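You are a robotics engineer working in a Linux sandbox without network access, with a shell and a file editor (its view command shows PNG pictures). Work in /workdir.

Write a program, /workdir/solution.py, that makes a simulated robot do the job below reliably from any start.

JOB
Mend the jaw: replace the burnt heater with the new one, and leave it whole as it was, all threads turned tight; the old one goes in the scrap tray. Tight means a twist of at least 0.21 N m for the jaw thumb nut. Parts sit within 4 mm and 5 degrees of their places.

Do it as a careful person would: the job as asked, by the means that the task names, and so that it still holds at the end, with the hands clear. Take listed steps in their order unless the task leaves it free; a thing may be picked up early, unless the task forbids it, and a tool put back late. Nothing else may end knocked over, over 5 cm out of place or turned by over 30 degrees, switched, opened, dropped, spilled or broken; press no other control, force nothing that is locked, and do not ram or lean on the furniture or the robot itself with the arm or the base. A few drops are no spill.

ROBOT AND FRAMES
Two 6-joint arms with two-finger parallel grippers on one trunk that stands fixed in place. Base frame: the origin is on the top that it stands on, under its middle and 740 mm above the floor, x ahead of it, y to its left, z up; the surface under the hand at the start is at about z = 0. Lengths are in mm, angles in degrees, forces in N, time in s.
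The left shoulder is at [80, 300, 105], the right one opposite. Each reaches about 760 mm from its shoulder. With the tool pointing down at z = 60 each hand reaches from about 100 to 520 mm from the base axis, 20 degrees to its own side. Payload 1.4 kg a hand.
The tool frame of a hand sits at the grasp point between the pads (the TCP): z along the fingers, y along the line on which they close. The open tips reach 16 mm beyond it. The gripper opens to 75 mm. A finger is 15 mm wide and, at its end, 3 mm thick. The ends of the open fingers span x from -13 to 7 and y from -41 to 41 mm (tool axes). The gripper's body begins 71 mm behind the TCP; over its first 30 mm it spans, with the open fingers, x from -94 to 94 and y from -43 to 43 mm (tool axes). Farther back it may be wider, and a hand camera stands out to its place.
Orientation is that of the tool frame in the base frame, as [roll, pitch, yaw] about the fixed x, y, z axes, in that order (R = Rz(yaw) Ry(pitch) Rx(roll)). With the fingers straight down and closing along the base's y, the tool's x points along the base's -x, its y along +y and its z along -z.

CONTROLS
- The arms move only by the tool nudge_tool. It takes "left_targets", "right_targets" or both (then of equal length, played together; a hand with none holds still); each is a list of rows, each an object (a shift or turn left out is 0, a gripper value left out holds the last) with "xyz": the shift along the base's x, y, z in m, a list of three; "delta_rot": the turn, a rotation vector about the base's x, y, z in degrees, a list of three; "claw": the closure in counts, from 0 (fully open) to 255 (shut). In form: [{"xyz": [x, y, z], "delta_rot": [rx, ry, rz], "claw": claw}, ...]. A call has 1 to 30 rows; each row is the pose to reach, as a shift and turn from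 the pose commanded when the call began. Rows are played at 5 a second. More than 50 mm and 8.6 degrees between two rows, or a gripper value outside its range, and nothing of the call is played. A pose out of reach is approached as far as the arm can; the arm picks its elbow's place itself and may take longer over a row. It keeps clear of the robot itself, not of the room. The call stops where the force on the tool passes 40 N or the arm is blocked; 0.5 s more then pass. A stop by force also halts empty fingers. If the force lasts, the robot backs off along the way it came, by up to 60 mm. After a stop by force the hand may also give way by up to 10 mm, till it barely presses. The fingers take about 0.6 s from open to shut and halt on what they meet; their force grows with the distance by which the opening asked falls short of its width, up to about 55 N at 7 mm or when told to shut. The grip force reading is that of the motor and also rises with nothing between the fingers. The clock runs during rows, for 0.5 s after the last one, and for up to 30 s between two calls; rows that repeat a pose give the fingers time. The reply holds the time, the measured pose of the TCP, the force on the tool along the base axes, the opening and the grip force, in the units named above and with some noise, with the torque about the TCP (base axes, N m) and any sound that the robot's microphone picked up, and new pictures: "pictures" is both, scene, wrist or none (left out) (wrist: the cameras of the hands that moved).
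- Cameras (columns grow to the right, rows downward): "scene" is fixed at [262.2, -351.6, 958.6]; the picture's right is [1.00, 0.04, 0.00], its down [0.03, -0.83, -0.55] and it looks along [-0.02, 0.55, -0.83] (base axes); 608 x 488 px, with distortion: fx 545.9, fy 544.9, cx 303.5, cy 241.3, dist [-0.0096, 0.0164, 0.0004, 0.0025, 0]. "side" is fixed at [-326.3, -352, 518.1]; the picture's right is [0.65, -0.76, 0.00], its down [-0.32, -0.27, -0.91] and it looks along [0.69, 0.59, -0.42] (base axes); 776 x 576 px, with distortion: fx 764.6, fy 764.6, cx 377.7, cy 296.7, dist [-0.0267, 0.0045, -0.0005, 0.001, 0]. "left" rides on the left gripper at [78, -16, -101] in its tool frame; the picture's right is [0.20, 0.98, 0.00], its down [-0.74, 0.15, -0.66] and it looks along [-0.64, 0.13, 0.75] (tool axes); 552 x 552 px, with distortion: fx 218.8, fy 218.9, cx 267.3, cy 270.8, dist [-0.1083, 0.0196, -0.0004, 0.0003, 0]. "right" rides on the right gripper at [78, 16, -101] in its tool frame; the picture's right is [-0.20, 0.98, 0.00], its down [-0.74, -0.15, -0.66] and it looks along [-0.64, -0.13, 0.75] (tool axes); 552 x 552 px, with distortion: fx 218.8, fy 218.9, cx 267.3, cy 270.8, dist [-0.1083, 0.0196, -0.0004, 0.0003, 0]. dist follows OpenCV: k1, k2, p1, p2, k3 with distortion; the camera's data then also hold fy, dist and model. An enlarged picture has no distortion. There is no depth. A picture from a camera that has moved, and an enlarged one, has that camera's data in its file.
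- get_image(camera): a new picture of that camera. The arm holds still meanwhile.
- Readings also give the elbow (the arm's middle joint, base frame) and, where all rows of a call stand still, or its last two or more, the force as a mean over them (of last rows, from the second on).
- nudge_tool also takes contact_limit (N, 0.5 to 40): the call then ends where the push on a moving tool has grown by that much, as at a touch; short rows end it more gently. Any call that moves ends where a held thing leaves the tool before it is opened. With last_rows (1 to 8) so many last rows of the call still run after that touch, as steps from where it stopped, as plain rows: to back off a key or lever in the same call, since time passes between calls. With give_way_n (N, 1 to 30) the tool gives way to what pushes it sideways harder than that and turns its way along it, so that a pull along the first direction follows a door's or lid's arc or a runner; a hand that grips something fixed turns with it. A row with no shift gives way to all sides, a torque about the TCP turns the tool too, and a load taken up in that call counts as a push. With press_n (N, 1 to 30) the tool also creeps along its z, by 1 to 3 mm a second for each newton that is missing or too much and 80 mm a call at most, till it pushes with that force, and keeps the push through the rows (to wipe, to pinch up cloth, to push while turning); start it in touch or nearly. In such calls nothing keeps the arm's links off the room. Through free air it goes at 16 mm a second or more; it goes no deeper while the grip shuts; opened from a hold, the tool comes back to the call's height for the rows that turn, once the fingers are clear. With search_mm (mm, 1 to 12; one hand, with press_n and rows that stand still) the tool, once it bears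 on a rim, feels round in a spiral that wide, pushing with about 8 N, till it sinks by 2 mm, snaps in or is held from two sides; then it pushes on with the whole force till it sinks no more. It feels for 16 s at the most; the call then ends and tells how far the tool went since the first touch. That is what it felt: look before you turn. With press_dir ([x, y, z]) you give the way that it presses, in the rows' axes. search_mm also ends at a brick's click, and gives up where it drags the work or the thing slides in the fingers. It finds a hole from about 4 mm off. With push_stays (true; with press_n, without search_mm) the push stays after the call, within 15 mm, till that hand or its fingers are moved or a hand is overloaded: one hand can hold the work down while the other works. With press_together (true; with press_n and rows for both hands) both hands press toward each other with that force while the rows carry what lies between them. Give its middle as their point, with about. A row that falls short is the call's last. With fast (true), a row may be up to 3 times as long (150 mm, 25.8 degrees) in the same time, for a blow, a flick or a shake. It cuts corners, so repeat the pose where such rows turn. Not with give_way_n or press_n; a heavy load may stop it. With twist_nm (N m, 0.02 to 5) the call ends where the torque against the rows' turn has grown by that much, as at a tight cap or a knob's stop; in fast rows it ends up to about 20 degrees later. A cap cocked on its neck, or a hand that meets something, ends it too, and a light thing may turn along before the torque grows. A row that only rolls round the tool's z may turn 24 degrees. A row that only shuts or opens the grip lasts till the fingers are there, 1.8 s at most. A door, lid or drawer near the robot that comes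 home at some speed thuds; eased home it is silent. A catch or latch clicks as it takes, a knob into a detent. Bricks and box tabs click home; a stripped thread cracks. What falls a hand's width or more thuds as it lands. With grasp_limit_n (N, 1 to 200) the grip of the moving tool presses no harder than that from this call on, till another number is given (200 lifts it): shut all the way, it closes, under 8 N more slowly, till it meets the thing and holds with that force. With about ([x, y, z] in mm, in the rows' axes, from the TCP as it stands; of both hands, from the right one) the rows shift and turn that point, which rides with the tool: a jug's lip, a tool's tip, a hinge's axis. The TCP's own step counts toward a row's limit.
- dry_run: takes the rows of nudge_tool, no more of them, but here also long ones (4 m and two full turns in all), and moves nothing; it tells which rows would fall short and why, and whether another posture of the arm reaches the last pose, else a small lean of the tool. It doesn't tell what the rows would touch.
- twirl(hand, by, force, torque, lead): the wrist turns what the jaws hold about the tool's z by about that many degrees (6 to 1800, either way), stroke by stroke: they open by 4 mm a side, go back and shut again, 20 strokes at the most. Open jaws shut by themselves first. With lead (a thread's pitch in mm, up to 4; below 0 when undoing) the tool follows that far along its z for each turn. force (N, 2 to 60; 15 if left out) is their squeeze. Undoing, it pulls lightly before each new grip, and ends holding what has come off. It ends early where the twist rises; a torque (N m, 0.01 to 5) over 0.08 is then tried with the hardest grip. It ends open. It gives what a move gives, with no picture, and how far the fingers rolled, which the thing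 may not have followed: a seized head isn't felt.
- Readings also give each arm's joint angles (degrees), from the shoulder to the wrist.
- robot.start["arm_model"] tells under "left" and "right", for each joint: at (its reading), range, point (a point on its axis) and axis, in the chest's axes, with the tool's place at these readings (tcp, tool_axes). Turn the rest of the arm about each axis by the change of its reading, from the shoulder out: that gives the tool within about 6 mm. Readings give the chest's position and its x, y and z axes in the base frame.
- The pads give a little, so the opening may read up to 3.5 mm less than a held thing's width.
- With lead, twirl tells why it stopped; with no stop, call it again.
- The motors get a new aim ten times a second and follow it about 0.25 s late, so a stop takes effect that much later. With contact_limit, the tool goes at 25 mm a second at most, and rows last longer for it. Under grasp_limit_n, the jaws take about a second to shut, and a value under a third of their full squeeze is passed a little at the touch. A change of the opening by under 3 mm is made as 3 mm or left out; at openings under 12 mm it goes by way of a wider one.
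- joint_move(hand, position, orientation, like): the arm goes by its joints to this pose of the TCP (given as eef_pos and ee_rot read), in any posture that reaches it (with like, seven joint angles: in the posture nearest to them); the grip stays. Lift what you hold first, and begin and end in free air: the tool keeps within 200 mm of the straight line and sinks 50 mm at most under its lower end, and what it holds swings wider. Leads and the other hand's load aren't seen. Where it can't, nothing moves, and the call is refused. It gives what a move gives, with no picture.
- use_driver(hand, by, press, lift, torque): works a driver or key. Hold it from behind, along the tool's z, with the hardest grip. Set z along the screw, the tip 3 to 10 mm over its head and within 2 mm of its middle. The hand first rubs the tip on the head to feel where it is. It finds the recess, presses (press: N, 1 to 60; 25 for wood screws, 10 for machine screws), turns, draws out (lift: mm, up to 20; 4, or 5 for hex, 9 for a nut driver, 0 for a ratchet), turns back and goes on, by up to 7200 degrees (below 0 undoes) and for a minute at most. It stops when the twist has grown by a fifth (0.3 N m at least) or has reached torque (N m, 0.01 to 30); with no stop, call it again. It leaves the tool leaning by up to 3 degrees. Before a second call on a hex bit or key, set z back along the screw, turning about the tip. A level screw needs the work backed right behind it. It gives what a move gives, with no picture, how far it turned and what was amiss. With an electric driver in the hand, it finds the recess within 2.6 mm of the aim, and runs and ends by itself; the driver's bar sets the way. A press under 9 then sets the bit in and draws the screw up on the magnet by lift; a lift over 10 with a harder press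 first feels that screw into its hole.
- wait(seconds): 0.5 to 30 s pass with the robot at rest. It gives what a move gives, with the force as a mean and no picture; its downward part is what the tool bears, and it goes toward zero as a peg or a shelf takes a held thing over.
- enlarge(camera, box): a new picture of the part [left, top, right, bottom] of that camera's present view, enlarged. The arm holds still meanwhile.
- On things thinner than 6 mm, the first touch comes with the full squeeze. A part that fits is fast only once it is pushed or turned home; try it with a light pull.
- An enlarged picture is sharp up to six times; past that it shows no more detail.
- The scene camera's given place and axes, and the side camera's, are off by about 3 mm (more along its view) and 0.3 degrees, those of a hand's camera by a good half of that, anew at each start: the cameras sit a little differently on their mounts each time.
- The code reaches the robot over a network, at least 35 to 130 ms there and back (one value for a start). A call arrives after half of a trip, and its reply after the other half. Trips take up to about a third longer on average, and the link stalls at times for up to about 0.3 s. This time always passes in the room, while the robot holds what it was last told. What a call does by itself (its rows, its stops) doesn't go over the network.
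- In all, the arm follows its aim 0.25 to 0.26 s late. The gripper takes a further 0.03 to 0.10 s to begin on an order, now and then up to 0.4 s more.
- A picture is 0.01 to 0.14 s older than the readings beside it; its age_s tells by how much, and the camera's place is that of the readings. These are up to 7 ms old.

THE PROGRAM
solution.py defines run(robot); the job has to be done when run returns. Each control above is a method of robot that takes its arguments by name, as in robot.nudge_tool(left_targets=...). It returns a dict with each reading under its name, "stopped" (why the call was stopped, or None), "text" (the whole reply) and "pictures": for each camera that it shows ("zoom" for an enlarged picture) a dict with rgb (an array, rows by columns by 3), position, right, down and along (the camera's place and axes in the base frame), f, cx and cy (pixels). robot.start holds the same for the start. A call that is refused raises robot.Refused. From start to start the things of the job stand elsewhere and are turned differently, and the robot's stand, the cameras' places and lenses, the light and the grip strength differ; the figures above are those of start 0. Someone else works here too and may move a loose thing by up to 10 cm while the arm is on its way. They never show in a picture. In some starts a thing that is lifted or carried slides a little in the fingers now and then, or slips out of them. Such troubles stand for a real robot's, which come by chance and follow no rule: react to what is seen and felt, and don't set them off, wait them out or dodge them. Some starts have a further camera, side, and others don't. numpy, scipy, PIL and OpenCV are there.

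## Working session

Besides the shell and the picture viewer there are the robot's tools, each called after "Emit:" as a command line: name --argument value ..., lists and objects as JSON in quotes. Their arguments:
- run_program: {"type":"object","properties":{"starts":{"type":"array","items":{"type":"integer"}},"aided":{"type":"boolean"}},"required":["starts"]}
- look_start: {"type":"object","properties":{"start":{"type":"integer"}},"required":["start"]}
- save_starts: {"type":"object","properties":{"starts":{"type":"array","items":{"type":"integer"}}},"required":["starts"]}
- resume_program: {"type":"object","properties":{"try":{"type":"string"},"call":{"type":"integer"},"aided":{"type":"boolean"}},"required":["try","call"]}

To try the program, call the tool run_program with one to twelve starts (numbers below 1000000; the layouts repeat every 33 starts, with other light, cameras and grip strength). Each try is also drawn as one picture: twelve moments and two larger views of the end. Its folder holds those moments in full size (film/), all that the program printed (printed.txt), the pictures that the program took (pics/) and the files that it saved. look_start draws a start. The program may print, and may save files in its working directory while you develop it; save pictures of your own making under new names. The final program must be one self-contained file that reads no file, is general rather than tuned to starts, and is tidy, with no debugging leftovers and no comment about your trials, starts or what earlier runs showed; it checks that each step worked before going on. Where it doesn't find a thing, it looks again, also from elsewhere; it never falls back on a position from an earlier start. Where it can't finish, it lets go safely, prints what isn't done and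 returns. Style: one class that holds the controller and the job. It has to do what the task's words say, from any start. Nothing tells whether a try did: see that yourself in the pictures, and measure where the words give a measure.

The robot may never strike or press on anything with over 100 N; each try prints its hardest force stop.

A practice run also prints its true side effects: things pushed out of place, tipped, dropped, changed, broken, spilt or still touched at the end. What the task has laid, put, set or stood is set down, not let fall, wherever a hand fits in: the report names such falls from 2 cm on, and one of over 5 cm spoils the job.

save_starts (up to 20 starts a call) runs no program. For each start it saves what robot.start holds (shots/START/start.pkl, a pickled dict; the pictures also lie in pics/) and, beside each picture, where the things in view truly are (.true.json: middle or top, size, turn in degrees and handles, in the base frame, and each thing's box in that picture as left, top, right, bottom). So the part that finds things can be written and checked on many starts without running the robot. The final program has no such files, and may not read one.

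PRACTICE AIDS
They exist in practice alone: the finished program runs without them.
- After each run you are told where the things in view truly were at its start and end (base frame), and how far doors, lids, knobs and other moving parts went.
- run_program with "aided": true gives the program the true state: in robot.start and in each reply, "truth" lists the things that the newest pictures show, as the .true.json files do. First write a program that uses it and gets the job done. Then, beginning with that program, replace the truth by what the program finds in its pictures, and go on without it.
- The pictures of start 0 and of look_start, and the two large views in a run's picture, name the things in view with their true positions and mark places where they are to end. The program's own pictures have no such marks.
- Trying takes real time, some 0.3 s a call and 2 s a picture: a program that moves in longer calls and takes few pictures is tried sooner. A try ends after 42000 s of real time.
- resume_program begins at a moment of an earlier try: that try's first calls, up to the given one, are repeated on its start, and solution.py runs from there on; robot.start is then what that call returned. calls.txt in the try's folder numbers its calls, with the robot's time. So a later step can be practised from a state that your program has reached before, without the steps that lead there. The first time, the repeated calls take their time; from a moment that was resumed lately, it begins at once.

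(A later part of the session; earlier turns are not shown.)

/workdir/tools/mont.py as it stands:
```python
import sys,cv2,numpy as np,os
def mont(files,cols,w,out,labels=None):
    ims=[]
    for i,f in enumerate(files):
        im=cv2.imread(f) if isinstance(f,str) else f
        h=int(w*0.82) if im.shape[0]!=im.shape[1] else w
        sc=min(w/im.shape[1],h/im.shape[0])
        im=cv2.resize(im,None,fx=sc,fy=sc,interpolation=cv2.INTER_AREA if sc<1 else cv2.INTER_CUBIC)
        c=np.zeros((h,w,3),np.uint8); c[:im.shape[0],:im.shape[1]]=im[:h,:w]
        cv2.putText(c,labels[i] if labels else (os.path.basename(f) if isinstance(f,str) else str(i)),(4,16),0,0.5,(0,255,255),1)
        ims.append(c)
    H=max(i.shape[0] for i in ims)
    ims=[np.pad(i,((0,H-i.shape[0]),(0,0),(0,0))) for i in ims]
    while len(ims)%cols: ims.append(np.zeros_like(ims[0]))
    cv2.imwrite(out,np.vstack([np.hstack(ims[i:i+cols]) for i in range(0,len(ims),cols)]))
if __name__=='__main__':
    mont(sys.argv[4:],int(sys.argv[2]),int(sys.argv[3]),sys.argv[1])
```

View /workdir/view/m1.png

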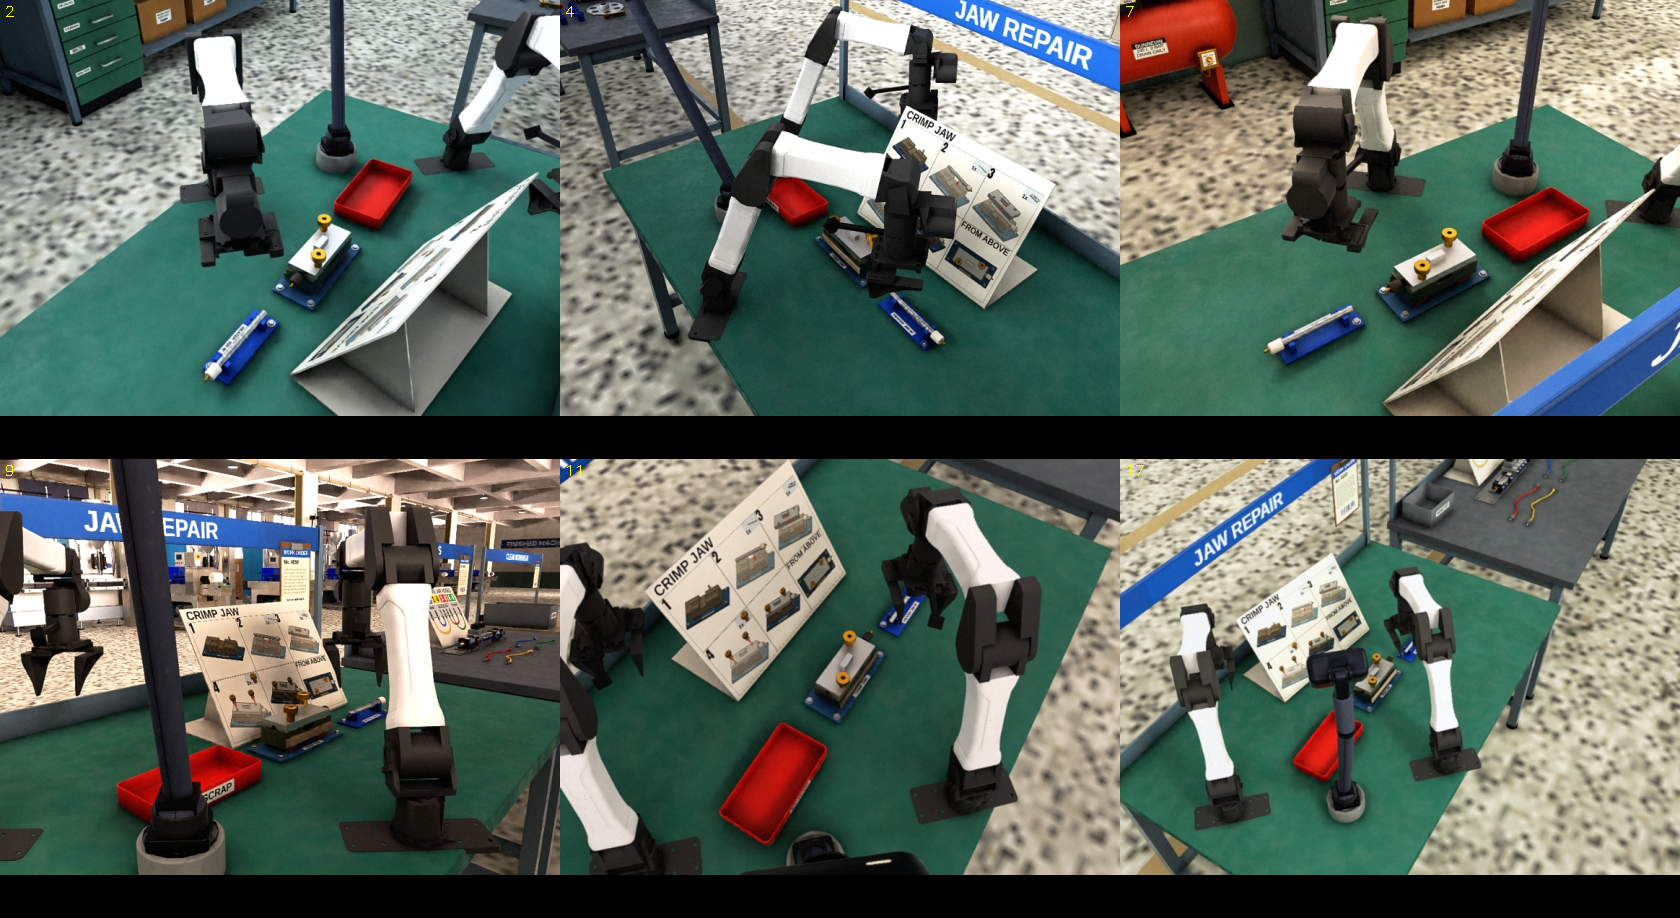

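```bash
cd /workdir && ls -R src exp tools | head -60 && cat src/a_geom.py && cat src/b_vision.py && cat src/c_shapes.py
```

```text
exp:
base.py
base2.py
e1.py
e2.py
e3.py
e4.py
e5.py

src:
a_geom.py
b_vision.py
c_shapes.py

tools:
bp.py
common.py
last.py
mont.py
t1.py
t2.py
t3.py
t4.py
t5.py
t6.py
t7.py
t8.py
tab.py
import math

import cv2
import numpy as np
from scipy.optimize import least_squares
from scipy.spatial import ConvexHull
from scipy.spatial.transform import Rotation

# ---------------------------------------------------------------- poses (4 x 4, mm and degrees)

UP = np.array([0.0, 0.0, 1.0])


def pose(xyz=(0, 0, 0), turn=(0, 0, 0)):
    """The pose with this origin, turned by this rotation vector."""
    out = np.eye(4)
    out[:3, :3] = Rotation.from_rotvec(np.asarray(turn, float), degrees=True).as_matrix()
    out[:3, 3] = xyz
    return out


def inv(T):
    out = np.eye(4)
    out[:3, :3] = T[:3, :3].T
    out[:3, 3] = -T[:3, :3].T @ T[:3, 3]
    return out


def apply(T, points):
    return np.asarray(points, float) @ T[:3, :3].T + T[:3, 3]


def shifted(T, by):
    return pose(by) @ T


def turn_of(T):
    return Rotation.from_matrix(T[:3, :3]).as_rotvec(degrees=True)


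def gap(A, B):
    """Shift and rotation vector that lead from pose A to pose B."""
    return B[:3, 3] - A[:3, 3], turn_of(B @ inv(A))


def yaw_of(T):
    return math.degrees(math.atan2(T[1, 0], T[0, 0]))


def slant(a, b=UP):
    """The angle between two unit vectors."""
    return math.degrees(math.acos(np.clip(np.dot(a, b), -1, 1)))


def norm(v):
    return float(np.linalg.norm(v))


def wrap(angle):
    return (angle + 180) % 360 - 180


# ---------------------------------------------------------------- shapes made of convex pieces

class Shape:
    """Convex pieces and flat marks, kept as points on their edges with the two faces that meet there."""

    SPACING = 1.5

    def __init__(self):
        self.solids = []
        self.edges = np.zeros((0, 15))

    def edge(self, a, b, face1, face2, sharp, weight):
        a, b = np.asarray(a, float), np.asarray(b, float)
        length = norm(b - a)
        count = int(length / self.SPACING + 0.77) or 1
        points = a + np.outer((np.arange(count) + 0.5) / count, b - a)
        rest = np.r_[(b - a) / length, face1, face2, sharp, weight, length / count]
        if weight:
            self.edges = np.vstack([self.edges, np.hstack([points, np.tile(rest, (count, 1))])])

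    def solid(self, corners):
        planes = np.unique(ConvexHull(corners).equations.round(4), axis=0)
        middle = np.mean(corners, axis=0)
        self.solids.append((planes, middle, np.linalg.norm(corners - middle, axis=1).max()))
        return self

    def prism(self, section, axis, ends, weight=1.0, rims=(1, 1), smooth=False):
        """A convex, anticlockwise section drawn out along an axis."""
        section = np.asarray(section, float)
        frame = np.roll(np.eye(3), -(axis + 1), axis=0)
        rings = [np.c_[section, np.full(len(section), end)] @ frame for end in ends]
        sides = np.cross(np.roll(rings[0], -1, axis=0) - rings[0], frame[2])
        sides /= np.linalg.norm(sides, axis=1)[:, None]
        for i in range(len(section)):
            self.edge(rings[0][i], rings[1][i], sides[i - 1], sides[i], not smooth, weight)
            for ring, sign, rim in zip(rings, (-1, 1), rims):
                self.edge(ring[i - 1], ring[i], sides[i - 1], sign * frame[2], True, weight * rim)
        return self.solid(np.vstack(rings))

    def box(self, x, y, z, **how):
        return self.prism([(x[0], y[0]), (x[1], y[0]), (x[1], y[1]), (x[0], y[1])], 2, z, **how)

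    def rod(self, centre, radius, axis, ends, **how):
        return self.prism(circle(centre, radius), axis, ends, smooth=True, **how)

    def loft(self, sections, weights):
        """Convex pieces between four-cornered sections; only their outline counts as edges."""
        sections = np.asarray(sections, float)
        for near, far, weight in zip(sections, sections[1:], weights):
            middle = (near + far).mean(axis=0) / 2
            sides = np.cross(np.roll(far, -1, axis=0) - near, far - np.roll(near, -1, axis=0))
            sides *= (np.sign((sides * (near - middle)).sum(1)) / np.linalg.norm(sides, axis=1))[:, None]
            for i in range(4):
                self.edge(near[i], far[i], sides[i - 1], sides[i], False, weight)
            self.solid(np.vstack([near, far]))
        return self

    def mark(self, outline, z, weight=1.0, facing=1):
        for a, b in zip(outline, np.roll(outline, 1, axis=0)):
            self.edge((*a, z), (*b, z), facing * UP, facing * UP, True, weight)
        return self

    def joined(self, other, at=np.eye(4)):
        out, rows = Shape(), other.edges.copy()
        rows[:, :3] = apply(at, rows[:, :3])
        rows[:, 3:12] = (rows[:, 3:12].reshape(-1, 3) @ at[:3, :3].T).reshape(-1, 9)
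        out.edges = np.vstack([self.edges, rows])
        out.solids = self.solids + [(planes @ inv(at), apply(at, middle), size) for planes, middle, size in other.solids]
        return out

    def hides(self, points, eye):
        """Which of these points lie behind or in the shape, seen from the eye."""
        hidden = np.zeros(len(points), bool)
        rays = eye - points
        rays /= np.linalg.norm(rays, axis=1)[:, None]
        for planes, middle, size in self.solids:
            near = np.flatnonzero(~hidden & (np.linalg.norm(np.cross(middle - points, rays), axis=1) < size))
            height = points[near] @ planes[:, :3].T + planes[:, 3] + 0.05
            rate = rays[near] @ planes[:, :3].T + 1e-12
            reach = -height / rate
            enter = np.where(rate < 0, reach, 0).max(axis=1)
            leave = np.where(rate > 0, reach, np.inf).min(axis=1)
            hidden[near] = (enter < leave) & (enter < np.linalg.norm(eye - points[near], axis=1))
        return hidden

    def facing(self, eye):
        """The numbers of the edge points that can show from the eye."""
        rows = self.edges
        rays = eye - rows[:, :3]
        front1, front2 = (rays * rows[:, 6:9]).sum(1) > 0, (rays * rows[:, 9:12]).sum(1) > 0
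        return np.flatnonzero((front1 != front2) | (front1 & (rows[:, 12] > 0)))


def circle(centre, radius, count=28):
    angles = np.arange(count) * 2 * math.pi / count
    return np.asarray(centre, float) + radius * 1.004 * np.c_[np.cos(angles), np.sin(angles)]


def rectangle(x, y):
    return np.array([(x[0], y[0]), (x[1], y[0]), (x[1], y[1]), (x[0], y[1])], float)


# ---------------------------------------------------------------- pictures and the fitting of shapes to them

class Picture:
    """A camera's picture with its lens; points are given in the camera's own axes."""

    def __init__(self, data):
        self.rgb = np.asarray(data['rgb'])[:, :, :3]
        self.size = np.array(self.rgb.shape[1::-1])
        self.focal = np.array([data['f'], data.get('fy', data['f'])], float)
        self.centre = np.array([data['cx'], data['cy']], float)
        self.dist = np.asarray(data.get('dist', np.zeros(5)), float)
        self.pose = np.eye(4)
        self.pose[:3, :3] = Rotation.from_matrix(np.array([data[k] for k in ('right', 'down', 'along')]).T).as_matrix()
        self.pose[:3, 3] = data['position']
        self.tones = np.log(cv2.GaussianBlur(self.rgb.astype(np.float32), (0, 0), 0.7) + 50)
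        self._ridges = None

    def pixels(self, points):
        flat = points[..., :2] / np.maximum(points[..., 2:], 1e-3)
        x, y = flat[..., 0], flat[..., 1]
        k1, k2, p1, p2, k3 = self.dist
        r2 = np.minimum(x * x + y * y, 6)
        scale = 1 + r2 * (k1 + r2 * (k2 + r2 * k3))
        bent = np.stack([x * scale + 2 * p1 * x * y + p2 * (r2 + 2 * x * x),
                         y * scale + p1 * (r2 + 2 * y * y) + 2 * p2 * x * y], axis=-1)
        return bent * self.focal + self.centre

    def rays(self, pixels):
        pixels = np.asarray(pixels, float)
        rays = np.concatenate([(pixels - self.centre) / self.focal, np.ones_like(pixels[..., :1])], axis=-1)
        for _ in range(20):
            rays[..., :2] += (pixels - self.pixels(rays)) / self.focal
        return rays

    def inside(self, pixels, margin=3):
        return ((pixels > margin) & (pixels < self.size - 1 - margin)).all(axis=-1)

    @staticmethod
    def sample(image, pixels):
        pixels = np.asarray(pixels, np.float32)
        return cv2.remap(image, pixels[..., 0], pixels[..., 1], cv2.INTER_LINEAR, borderMode=cv2.BORDER_REPLICATE)

    def steps(self, pixels, across, reach):
        """Offsets and strengths of the steps in colour on short lines across an outline."""
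        offsets = np.arange(-reach - 2, reach + 3)
        along = across[:, ::-1] * (1, -1)
        lines = pixels[:, None] + offsets[None, :, None] * across[:, None]
        profile = sum(self.sample(self.tones, lines + k * along[:, None]) for k in (-1.5, 0, 1.5)) / 3
        slope = np.linalg.norm(profile[:, 2:] - profile[:, :-2], axis=2)
        before, here, after = slope[:, :-2], slope[:, 1:-1], slope[:, 2:]
        peak = (here >= before) & (here > after)
        exact = offsets[2:-2] + np.where(peak, 0.5 * (before - after) / np.minimum(before - 2 * here + after, -1e-9), 0)
        return exact, np.where(peak, here ** 2 / (here ** 2 + 0.15 ** 2), 0)

    def ridges(self):
        """For each of eight directions, a blurred map of the edges that face that way."""
        if self._ridges is None:
            smooth = cv2.GaussianBlur(self.tones, (0, 0), 0.8)
            dx, dy = (cv2.Sobel(smooth, cv2.CV_32F, *order, scale=0.25) for order in ((1, 0), (0, 1)))
            xx, yy, xy = (dx * dx).sum(2), (dy * dy).sum(2), (dx * dy).sum(2)
            energy = xx + yy
            strength = energy / (cv2.GaussianBlur(energy, (0, 0), 2.5) * 2 + 0.12 ** 2)
            angle = np.arctan2(2 * xy, xx - yy)
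            self._ridges = np.array([cv2.GaussianBlur(strength * np.exp(4 * (np.cos(angle - k * math.pi / 4) - 1)),
                                                      (0, 0), 1.6) for k in range(8)])
            self._ridges -= 0.6 * self._ridges.mean(axis=0)
        return self._ridges


class Fit:
    """A shape's pose, brought onto the edges in one or more pictures taken from the same place."""

    def __init__(self, pictures, shape, guess, others=None, spread=(10, 10, 10, 6, 6, 6), pivot=(0, 0, 0)):
        """guess and others are in the camera's axes; spread is how far off the guess may be, in the shape's axes."""
        self.pictures, self.shape, self.others = pictures, shape, others or Shape()
        self.guess, self.pose = guess, guess
        self.spread, self.pivot = np.asarray(spread, float), np.asarray(pivot, float)
        self.support, self.length, self.error = 0.0, 0.0, self.spread

    def moved(self, T, step):
        return T @ pose(self.pivot + step[:3], step[3:]) @ pose(-self.pivot)

    def outline(self, picture):
        """Visible edge points: their numbers, pixels, directions across the edge, and weights."""
        eye = inv(self.pose)[:3, 3]
        index = self.shape.facing(eye)
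        rows = self.shape.edges[index]
        points = apply(self.pose, rows[:, :3])
        pixels = picture.pixels(points)
        keep = picture.inside(pixels) & (points[:, 2] > 15)
        keep[keep] = ~self.others.hides(points[keep], np.zeros(3))
        keep[keep] = ~self.shape.hides(rows[keep, :3], eye)
        index, rows, pixels = index[keep], rows[keep], pixels[keep]
        along = picture.pixels(apply(self.pose, rows[:, :3] + rows[:, 3:6] * rows[:, 14:])) - pixels
        length = np.linalg.norm(along, axis=1) + 1e-9
        return index, pixels, along[:, ::-1] * (1, -1) / length[:, None], rows[:, 13] * np.minimum(length, 6) / 4

    def slopes(self, picture, index, across):
        """How far each edge point moves across its edge for a step of each of the six coordinates."""
        points = self.shape.edges[index, :3]
        here = picture.pixels(apply(self.pose, points))
        return np.stack([((picture.pixels(apply(self.moved(self.pose, step), points)) - here) * across).sum(1) * 100
                         for step in np.eye(6) / 100], axis=1)

    def refine(self, widths=(4, 3, 2, 1.4, 1, 1)):
        for width in widths:
            seen = []
            for picture in self.pictures:
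                index, pixels, across, weight = self.outline(picture)
                if len(index) > 5:
                    seen.append((*picture.steps(pixels, across, int(3 * width + 1)), weight,
                                 self.slopes(picture, index, across)))
            if not seen:
                self.support = self.length = 0.0
                return self
            offset, strength, weight, slopes = (np.concatenate(part) for part in zip(*seen))
            away = pose(-self.pivot) @ inv(self.guess) @ self.pose @ pose(self.pivot)
            away, step, rows = np.r_[away[:3, 3], turn_of(away)], np.zeros(6), np.arange(len(weight))
            for _ in range(6):
                match = strength * np.exp(-0.5 * ((offset - (slopes @ step)[:, None]) / width) ** 2)
                best = match.argmax(axis=1)
                trust = weight * match[rows, best] / (4 * width ** 2)
                firm = slopes.T @ (slopes * trust[:, None]) + np.diag(self.spread ** -2)
                step = np.linalg.solve(firm, slopes.T @ (trust * offset[rows, best]) - away / self.spread ** 2)
            self.pose = self.moved(self.pose, step)
            self.length = weight.sum()
            self.support = float(weight @ match[rows, best] / self.length)
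            self.error = np.sqrt(np.diag(np.linalg.inv(firm)))
        return self

    def search(self, reach, turns=(0,), scales=(1,), tries=4):
        """Slide the outline over the first picture by up to reach pixels, and refine the best places."""
        picture = self.pictures[0]
        index, pixels, across, weight = self.outline(picture)
        if len(index) < 10:
            return self
        thin = slice(None, None, len(index) // 350 + 1)
        points, across, weight = self.shape.edges[index[thin], :3], across[thin], weight[thin]
        middle = apply(self.pose, np.average(points, axis=0, weights=weight))
        axis = middle / norm(middle)
        ridges = np.pad(picture.ridges(), ((0, 0), (2 * reach, 2 * reach), (2 * reach, 2 * reach)))
        places = []
        for turn in turns:
            ways = np.round((np.arctan2(across[:, 1], across[:, 0]) + math.radians(turn)) * 8 / math.pi).astype(int) % 8
            for scale in scales:
                trial = pose(middle * (1 / scale - 1), axis * turn) @ self.pose
                corners = np.clip(picture.pixels(apply(trial, points)).round().astype(int) + reach, 0,
                                  picture.size + 2 * reach - 1)
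                score = sum(w * ridges[k, v:v + 2 * reach + 1, u:u + 2 * reach + 1]
                            for (u, v), k, w in zip(corners, ways, weight))
                tops = np.argwhere(score == cv2.dilate(score, np.ones((7, 7))))
                places += sorted(((score[v, u], np.array([u, v]) - reach, trial) for v, u in tops),
                                 key=lambda place: -place[0])[:2]
        fits = [self.copy(self.pose).refine()]
        for _, slide, trial in sorted(places, key=lambda place: -place[0])[:tries]:
            ray = picture.rays(picture.pixels(middle) + slide)
            swing = pose(turn=np.degrees(np.cross(axis, ray / norm(ray))))
            fits.append(self.copy(swing @ trial).refine())
        return max(fits, key=lambda fit: fit.support * fit.length ** 0.5)

    def copy(self, at):
        twin = Fit(self.pictures, self.shape, self.guess, self.others, self.spread, self.pivot)
        twin.pose = at
        return twin


def hand_shape(opening):
    """The two fingers and the rail that carries them, in the tool's axes."""
    levels = ((13.7, -4.7, 0, 2.5), (-1.7, -18.6, 0, 5.3), (-14.8, -30.2, 0.9, 7.8), (-52.3, -64.2, 3.2, 23.9),
              (-72, -70, 4, 25))
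    shape = Shape().box((-94, 14), (-68, 68), (-100, -68), weight=0)
    for side in (-1, 1):
        shape.loft([[(x, side * (opening / 2 + y), z) for x, y in rectangle((back, 6.6), (inner, outer))]
                    for z, back, inner, outer in levels], weights=(1, 1, 1, 0))
    return shape
```

```bash
cd /workdir && cat exp/base2.py && cat exp/e5.py && cat mk && cat tools/common.py && cat tools/last.py
```

```text
import pickle
np.set_printoptions(precision=2,suppress=True,linewidth=200)
DOWN=pose(turn=(0,180,0))
def tool(p,yaw,lean=0): return pose(p,(0,0,yaw))@pose(turn=(0,-lean,0))@DOWN
def nutshape():
    return Shape().rod((0,0),13.7,2,(18.9,29)).rod((0,0),7.75,2,(0,18.9)).mark(circle((0,0),4.25),29)
def barshape():
    return Shape().box((-70,70),(-29,29),(50,64)).box((-17.5,17.5),(-6.2,6.2),(64,79),weight=0.3)
def bodyshape():
    s=Shape().box((-99.8,99.8),(-44.85,44.85),(0,7),rims=(0.3,1))
    for a in (-1,1):
        for b in (-1,1): s.mark(circle((a*89,b*34),7.5),9.25)
    s.mark(rectangle((-30.2,30.2),(-44.8,-35.3)),7.5)
    return s.box((-74.8,74.8),(-29.9,29.9),(15,49.4)).box((-74.8,74.8),(-34,-30),(17,39),weight=0.3)
NUT,BAR,BODY=nutshape(),barshape(),bodyshape()
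class X:
    def __init__(s,robot,hand,J):
        s.r=robot; s.h=hand; s.last=robot.start; s.log=[]; s.J=J
        s.dp=np.zeros(3); s.dR=np.eye(4); s.eye=np.zeros(3); s.shape=BODY.joined(BAR).joined(NUT,pose((45,20,64))).joined(NUT,pose((-45,-20,64)))
    def read(s):
        T=np.eye(4); T[:3,:3]=Rotation.from_euler('xyz',s.last[s.h+'_ee_rot'],degrees=True).as_matrix(); T[:3,3]=s.last[s.h+'_eef_pos']; return T
    def true(s):
        T=s.read(); U=s.dR@T; U[:3,3]=T[:3,3]+s.dp; return U
    def call(s,name,tag='',**k):
        r=getattr(s.r,name)(**k)
        if s.h+'_eef_pos' in r: s.last=r
        s.log.append((name,tag,k,r))
        return r
    def note(s):
        return [l for l in s.last['text'].split('\n') if not l.startswith(('left_','right_','chest','clock')) and 'joints allow' not in l]
    def show(s,tag=''):
        l=s.last;h=s.h; U=inv(s.J)@s.true()
        print(tag,'t',l['clock'],'J',U[:3,3],'z',U[:3,2]*57.3,'yaw %.1f'%yaw_of(U@DOWN),'F',l[h+'_force'],'T',l[h+'_torque'],'w',l[h+'_gripper_width'],l[h+'_grasp_force'],'stop',l['stopped'],s.note())
    def shift(s,d,rot=(0,0,0),claw=None,step=25,astep=6,hold=0,tag='',**k):
        d=np.array(d,float);rot=np.array(rot,float)
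        n=max(1,int(math.ceil(max(np.linalg.norm(d)/step,np.linalg.norm(rot)/astep))))
        n=min(n,30-hold)
        rows=[dict(xyz=list(d*min(i,n)/n/1000),delta_rot=list(rot*min(i,n)/n)) for i in range(1,n+1+hold)]
        if claw is not None:
            for r in rows: r['claw']=claw
        return s.call('nudge_tool',tag,**{s.h+'_targets':rows},**k)
    def grip(s,w,**k): return s.shift((0,0,0),claw=int(round(255*(1-w/75))),hold=2,**k)
    def goto(s,T,it=2,**k):
        for i in range(it): s.shift(*gap(s.true(),s.J@T),**k)
    def pic(s,tag=''):
        return Picture(s.call('get_image',tag,camera=s.h)['pictures'][s.h])
    def zoom(s,box,cam=None,tag=''):
        return Picture(s.call('enlarge',tag,camera=cam or s.h,box=[int(b) for b in box])['pictures']['zoom'])
    def width(s): return s.last[s.h+'_gripper_width']
    def calib(s):
        Z=s.zoom([150,190,410,450]); M=inv(s.read())@Z.pose
        f=Fit([Z],hand_shape(s.width()),inv(M),spread=(5,5,5,.2,.2,.2),pivot=M[:3,3]).search(16,(0,),(0.94,1,1.06)); s.eye=gap(M,inv(f.pose))[0]; print('eye',s.eye,f.support)
    def look(s,reach=14,box=(130,60,410,340)):
        P=s.pic(); Z=s.zoom(box); mount=shifted(inv(s.read())@P.pose,s.eye); cam=s.true()@mount
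        O=Shape().joined(hand_shape(s.width()),inv(mount))
        f=Fit([P],s.shape,inv(cam)@s.J,O,pivot=(0,0,50)).search(reach,(-3,0,3),(0.95,1,1.05))
        f=Fit([Z,P],s.shape,f.pose,O,pivot=(0,0,50)).refine()
        U=s.J@inv(f.pose)@inv(mount); ch=gap(s.true(),U); s.dp,r=gap(s.read(),U); s.dR=pose(turn=r)
        print('look sup %.2f len %.0f'%(f.support,f.length),'err',s.dp,r,'change',*ch)
        s.log.append(('fix','',{},dict(U=U,fit=f.pose,mount=mount,read=s.read(),q=s.last[s.h+'_joint angles'],sup=f.support)))
    def far(s,p,half=45):
        for c in ('scene','side'):
            P=Picture(s.r.start['pictures'][c]) if 'pictures' in s.r.start and c in s.r.start['pictures'] else Picture(s.call('get_image',camera=c)['pictures'][c])
            u=P.pixels(apply(inv(P.pose)@s.J,p)); s.zoom([u[0]-half,u[1]-half,u[0]+half,u[1]+half],c)
    def save(s): pickle.dump((s.r.start,s.log),open('log.pkl','wb'))
def stroke(x,ang,dz,w_end=None,rate=22,**k):
    n=int(math.ceil(abs(ang)/rate)); ax=x.read()[:3,2]*-1
    rows=[dict(xyz=[0,0,dz*i/n/1000],delta_rot=list(ax*ang*i/n)) for i in range(1,n+1)]
    return x.call('nudge_tool',**{x.h+'_targets':rows},**k)
def part(x,shape,guess,others=Shape(),box=(190,150,360,320),spread=(5,5,5,2,2,.01),pivot=(0,0,24),reach=14):
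    Z=x.zoom(box); mount=shifted(inv(x.read())@Z.pose,x.eye); cam=inv(x.J)@x.true()@mount
    O=Shape().joined(hand_shape(x.width()),inv(mount)).joined(others,inv(cam))
    f=Fit([Z],shape,inv(cam)@guess,O,spread,pivot).search(reach)
    T=cam@f.pose; H=mount@f.pose
    print('  part sup %.2f'%f.support,'J',T[:3,3],turn_of(T),'in hand',apply(H,pivot),f.error[:3]); return T,H
def roll(x,ang,dz=0,rate=23):
    n=int(math.ceil(abs(ang)/rate)); ax=x.read()[:3,2]*-1
    return [dict(xyz=[0,0,dz*i/n/1000],delta_rot=list(ax*ang*i/n)) for i in range(1,n+1)]
def rows(x,r,**k): return x.call('nudge_tool',**{x.h+'_targets':r},**k)
def claw(w): return int(round(255*(1-w/75)))
def run(robot):
    try: job(robot)
    finally: x.save()
def job(robot):
    global x
    x=X(robot,'right',pose((357,-138,0),(0,0,-45)))
    x.calib()
    x.goto(tool((30,10,130),45)); x.look(30); x.grip(42)
    for k,(nx,ny,y0) in enumerate(((45,20,65),(-45,-20,78))):
        x.shape=BODY.joined(BAR)
        x.goto(tool((nx,ny,122),y0-90)); x.look()
        z=64
        for i in range(20):
            x.goto(tool((nx,ny,z+28),y0-90),it=1)
            if i==0: x.look(); x.goto(tool((nx,ny,z+28),y0-90),it=1)
            x.show('at'); x.shift((0,0,0),claw=255,grasp_limit_n=25); x.show('shut')
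            try: rows(x,roll(x,180,0.6))
            except robot.Refused as e: print('refused',e); rows(x,roll(x,180))
            x.show('turned')
            if i==0: x.look()
            T,H=part(x,NUT,pose((nx,ny,z+0.6)),x.shape); z=T[2,3]
            if z>68:
                x.shift((0,0,4),step=1); x.show('pull'); T,H=part(x,NUT,pose((nx,ny,z+2)),x.shape)
                if T[2,3]>z+2: print('off after',i+1); break
                x.shift((0,0,-4),step=2)
            r=[dict(claw=claw(40))]+roll(x,-180); rows(x,r)
        x.shift((0,0,20)); x.goto(tool((nx,ny,125),y0),it=1)
        x.goto(tool((60-70*k,-115,115),y0),it=1); x.goto(tool((60-70*k,-115,42),y0)); x.show('over')
        x.shift((0,0,-20),step=1.5,contact_limit=5); x.show('down')
        x.grip(45); x.shift((0,0,30)); part(x,NUT,pose((60-70*k,-115,0)),box=(170,110,370,310)); x.shift((0,0,60))
    x.goto(tool((0,0,125),0)); x.look(); x.grip(35)
    x.goto(tool((0,0,81),0)); x.look(); x.goto(tool((0,0,80),0)); x.show('at bar')
    x.grip(0,grasp_limit_n=40); x.show('shut'); x.shift((0,0,40),step=3); x.show('lifted'); x.shape=BODY; x.look(box=(100,0,440,340)); x.far((0,0,70),55)
    x.goto(tool((150,-130,120),0),it=1); x.goto(tool((150,-130,42),0)); x.shift((0,0,-20),step=1.5,contact_limit=5); x.show('down')
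    x.grip(45); x.shift((0,0,40)); x.pic(); x.zoom((120,20,420,320)); x.shift((0,0,40))
    for p,yaw in (((0,0,120),0),((0,0,95),45),((0,0,95),90),((20,0,100),150),((5,0,80),0)):
        x.goto(tool(p,yaw)); x.look(box=(100,10,430,340))
    x.far((0,0,50),45)
#!/bin/bash
cat src/a_geom.py src/b_vision.py src/c_shapes.py exp/base2.py exp/$1.py > solution.py; date
import sys,pickle,json,glob,os,time
sys.path.insert(0,'/workdir/tools')
from mont import mont
for f in ['a_geom','b_vision','c_shapes']: exec(open(f'/workdir/src/{f}.py').read())
np.set_printoptions(precision=2,suppress=True,linewidth=200)
def load_pic(png):
    d=json.load(open(png[:-4]+'.json')); d['rgb']=cv2.imread(png)[:,:,::-1].copy(); return Picture(d)
def overlay(fit,k=0,sc=2,im=None,col=(255,0,255)):
    p=fit.pictures[k]
    if im is None: im=cv2.resize(p.rgb[:,:,::-1],None,fx=sc,fy=sc,interpolation=cv2.INTER_CUBIC)
    i,px,ac,w=fit.outline(p)
    for u in px: cv2.circle(im,tuple(((u+0.5)*sc-0.5).round().astype(int)),1 if sc>=2 else 0,col,-1)
    return im
def tool_pose(r,h):
    T=np.eye(4); T[:3,:3]=Rotation.from_euler('xyz',r[h+'_ee_rot'],degrees=True).as_matrix(); T[:3,3]=r[h+'_eef_pos']; return T
import sys,glob,os; sys.path.insert(0,'/workdir/tools')
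from mont import mont
d=sorted(glob.glob('/workdir/runs/*'))[-1] if len(sys.argv)<5 else glob.glob('/workdir/runs/'+sys.argv[4]+'*')[0]
z=sorted(glob.glob(d+'/pics/*zoom.png'),key=lambda f:int(os.path.basename(f).split('_')[0]))
mont([z[int(i)] for i in sys.argv[1].split(',')],int(sys.argv[2]),int(sys.argv[3]),'/workdir/view/m1.png')
```

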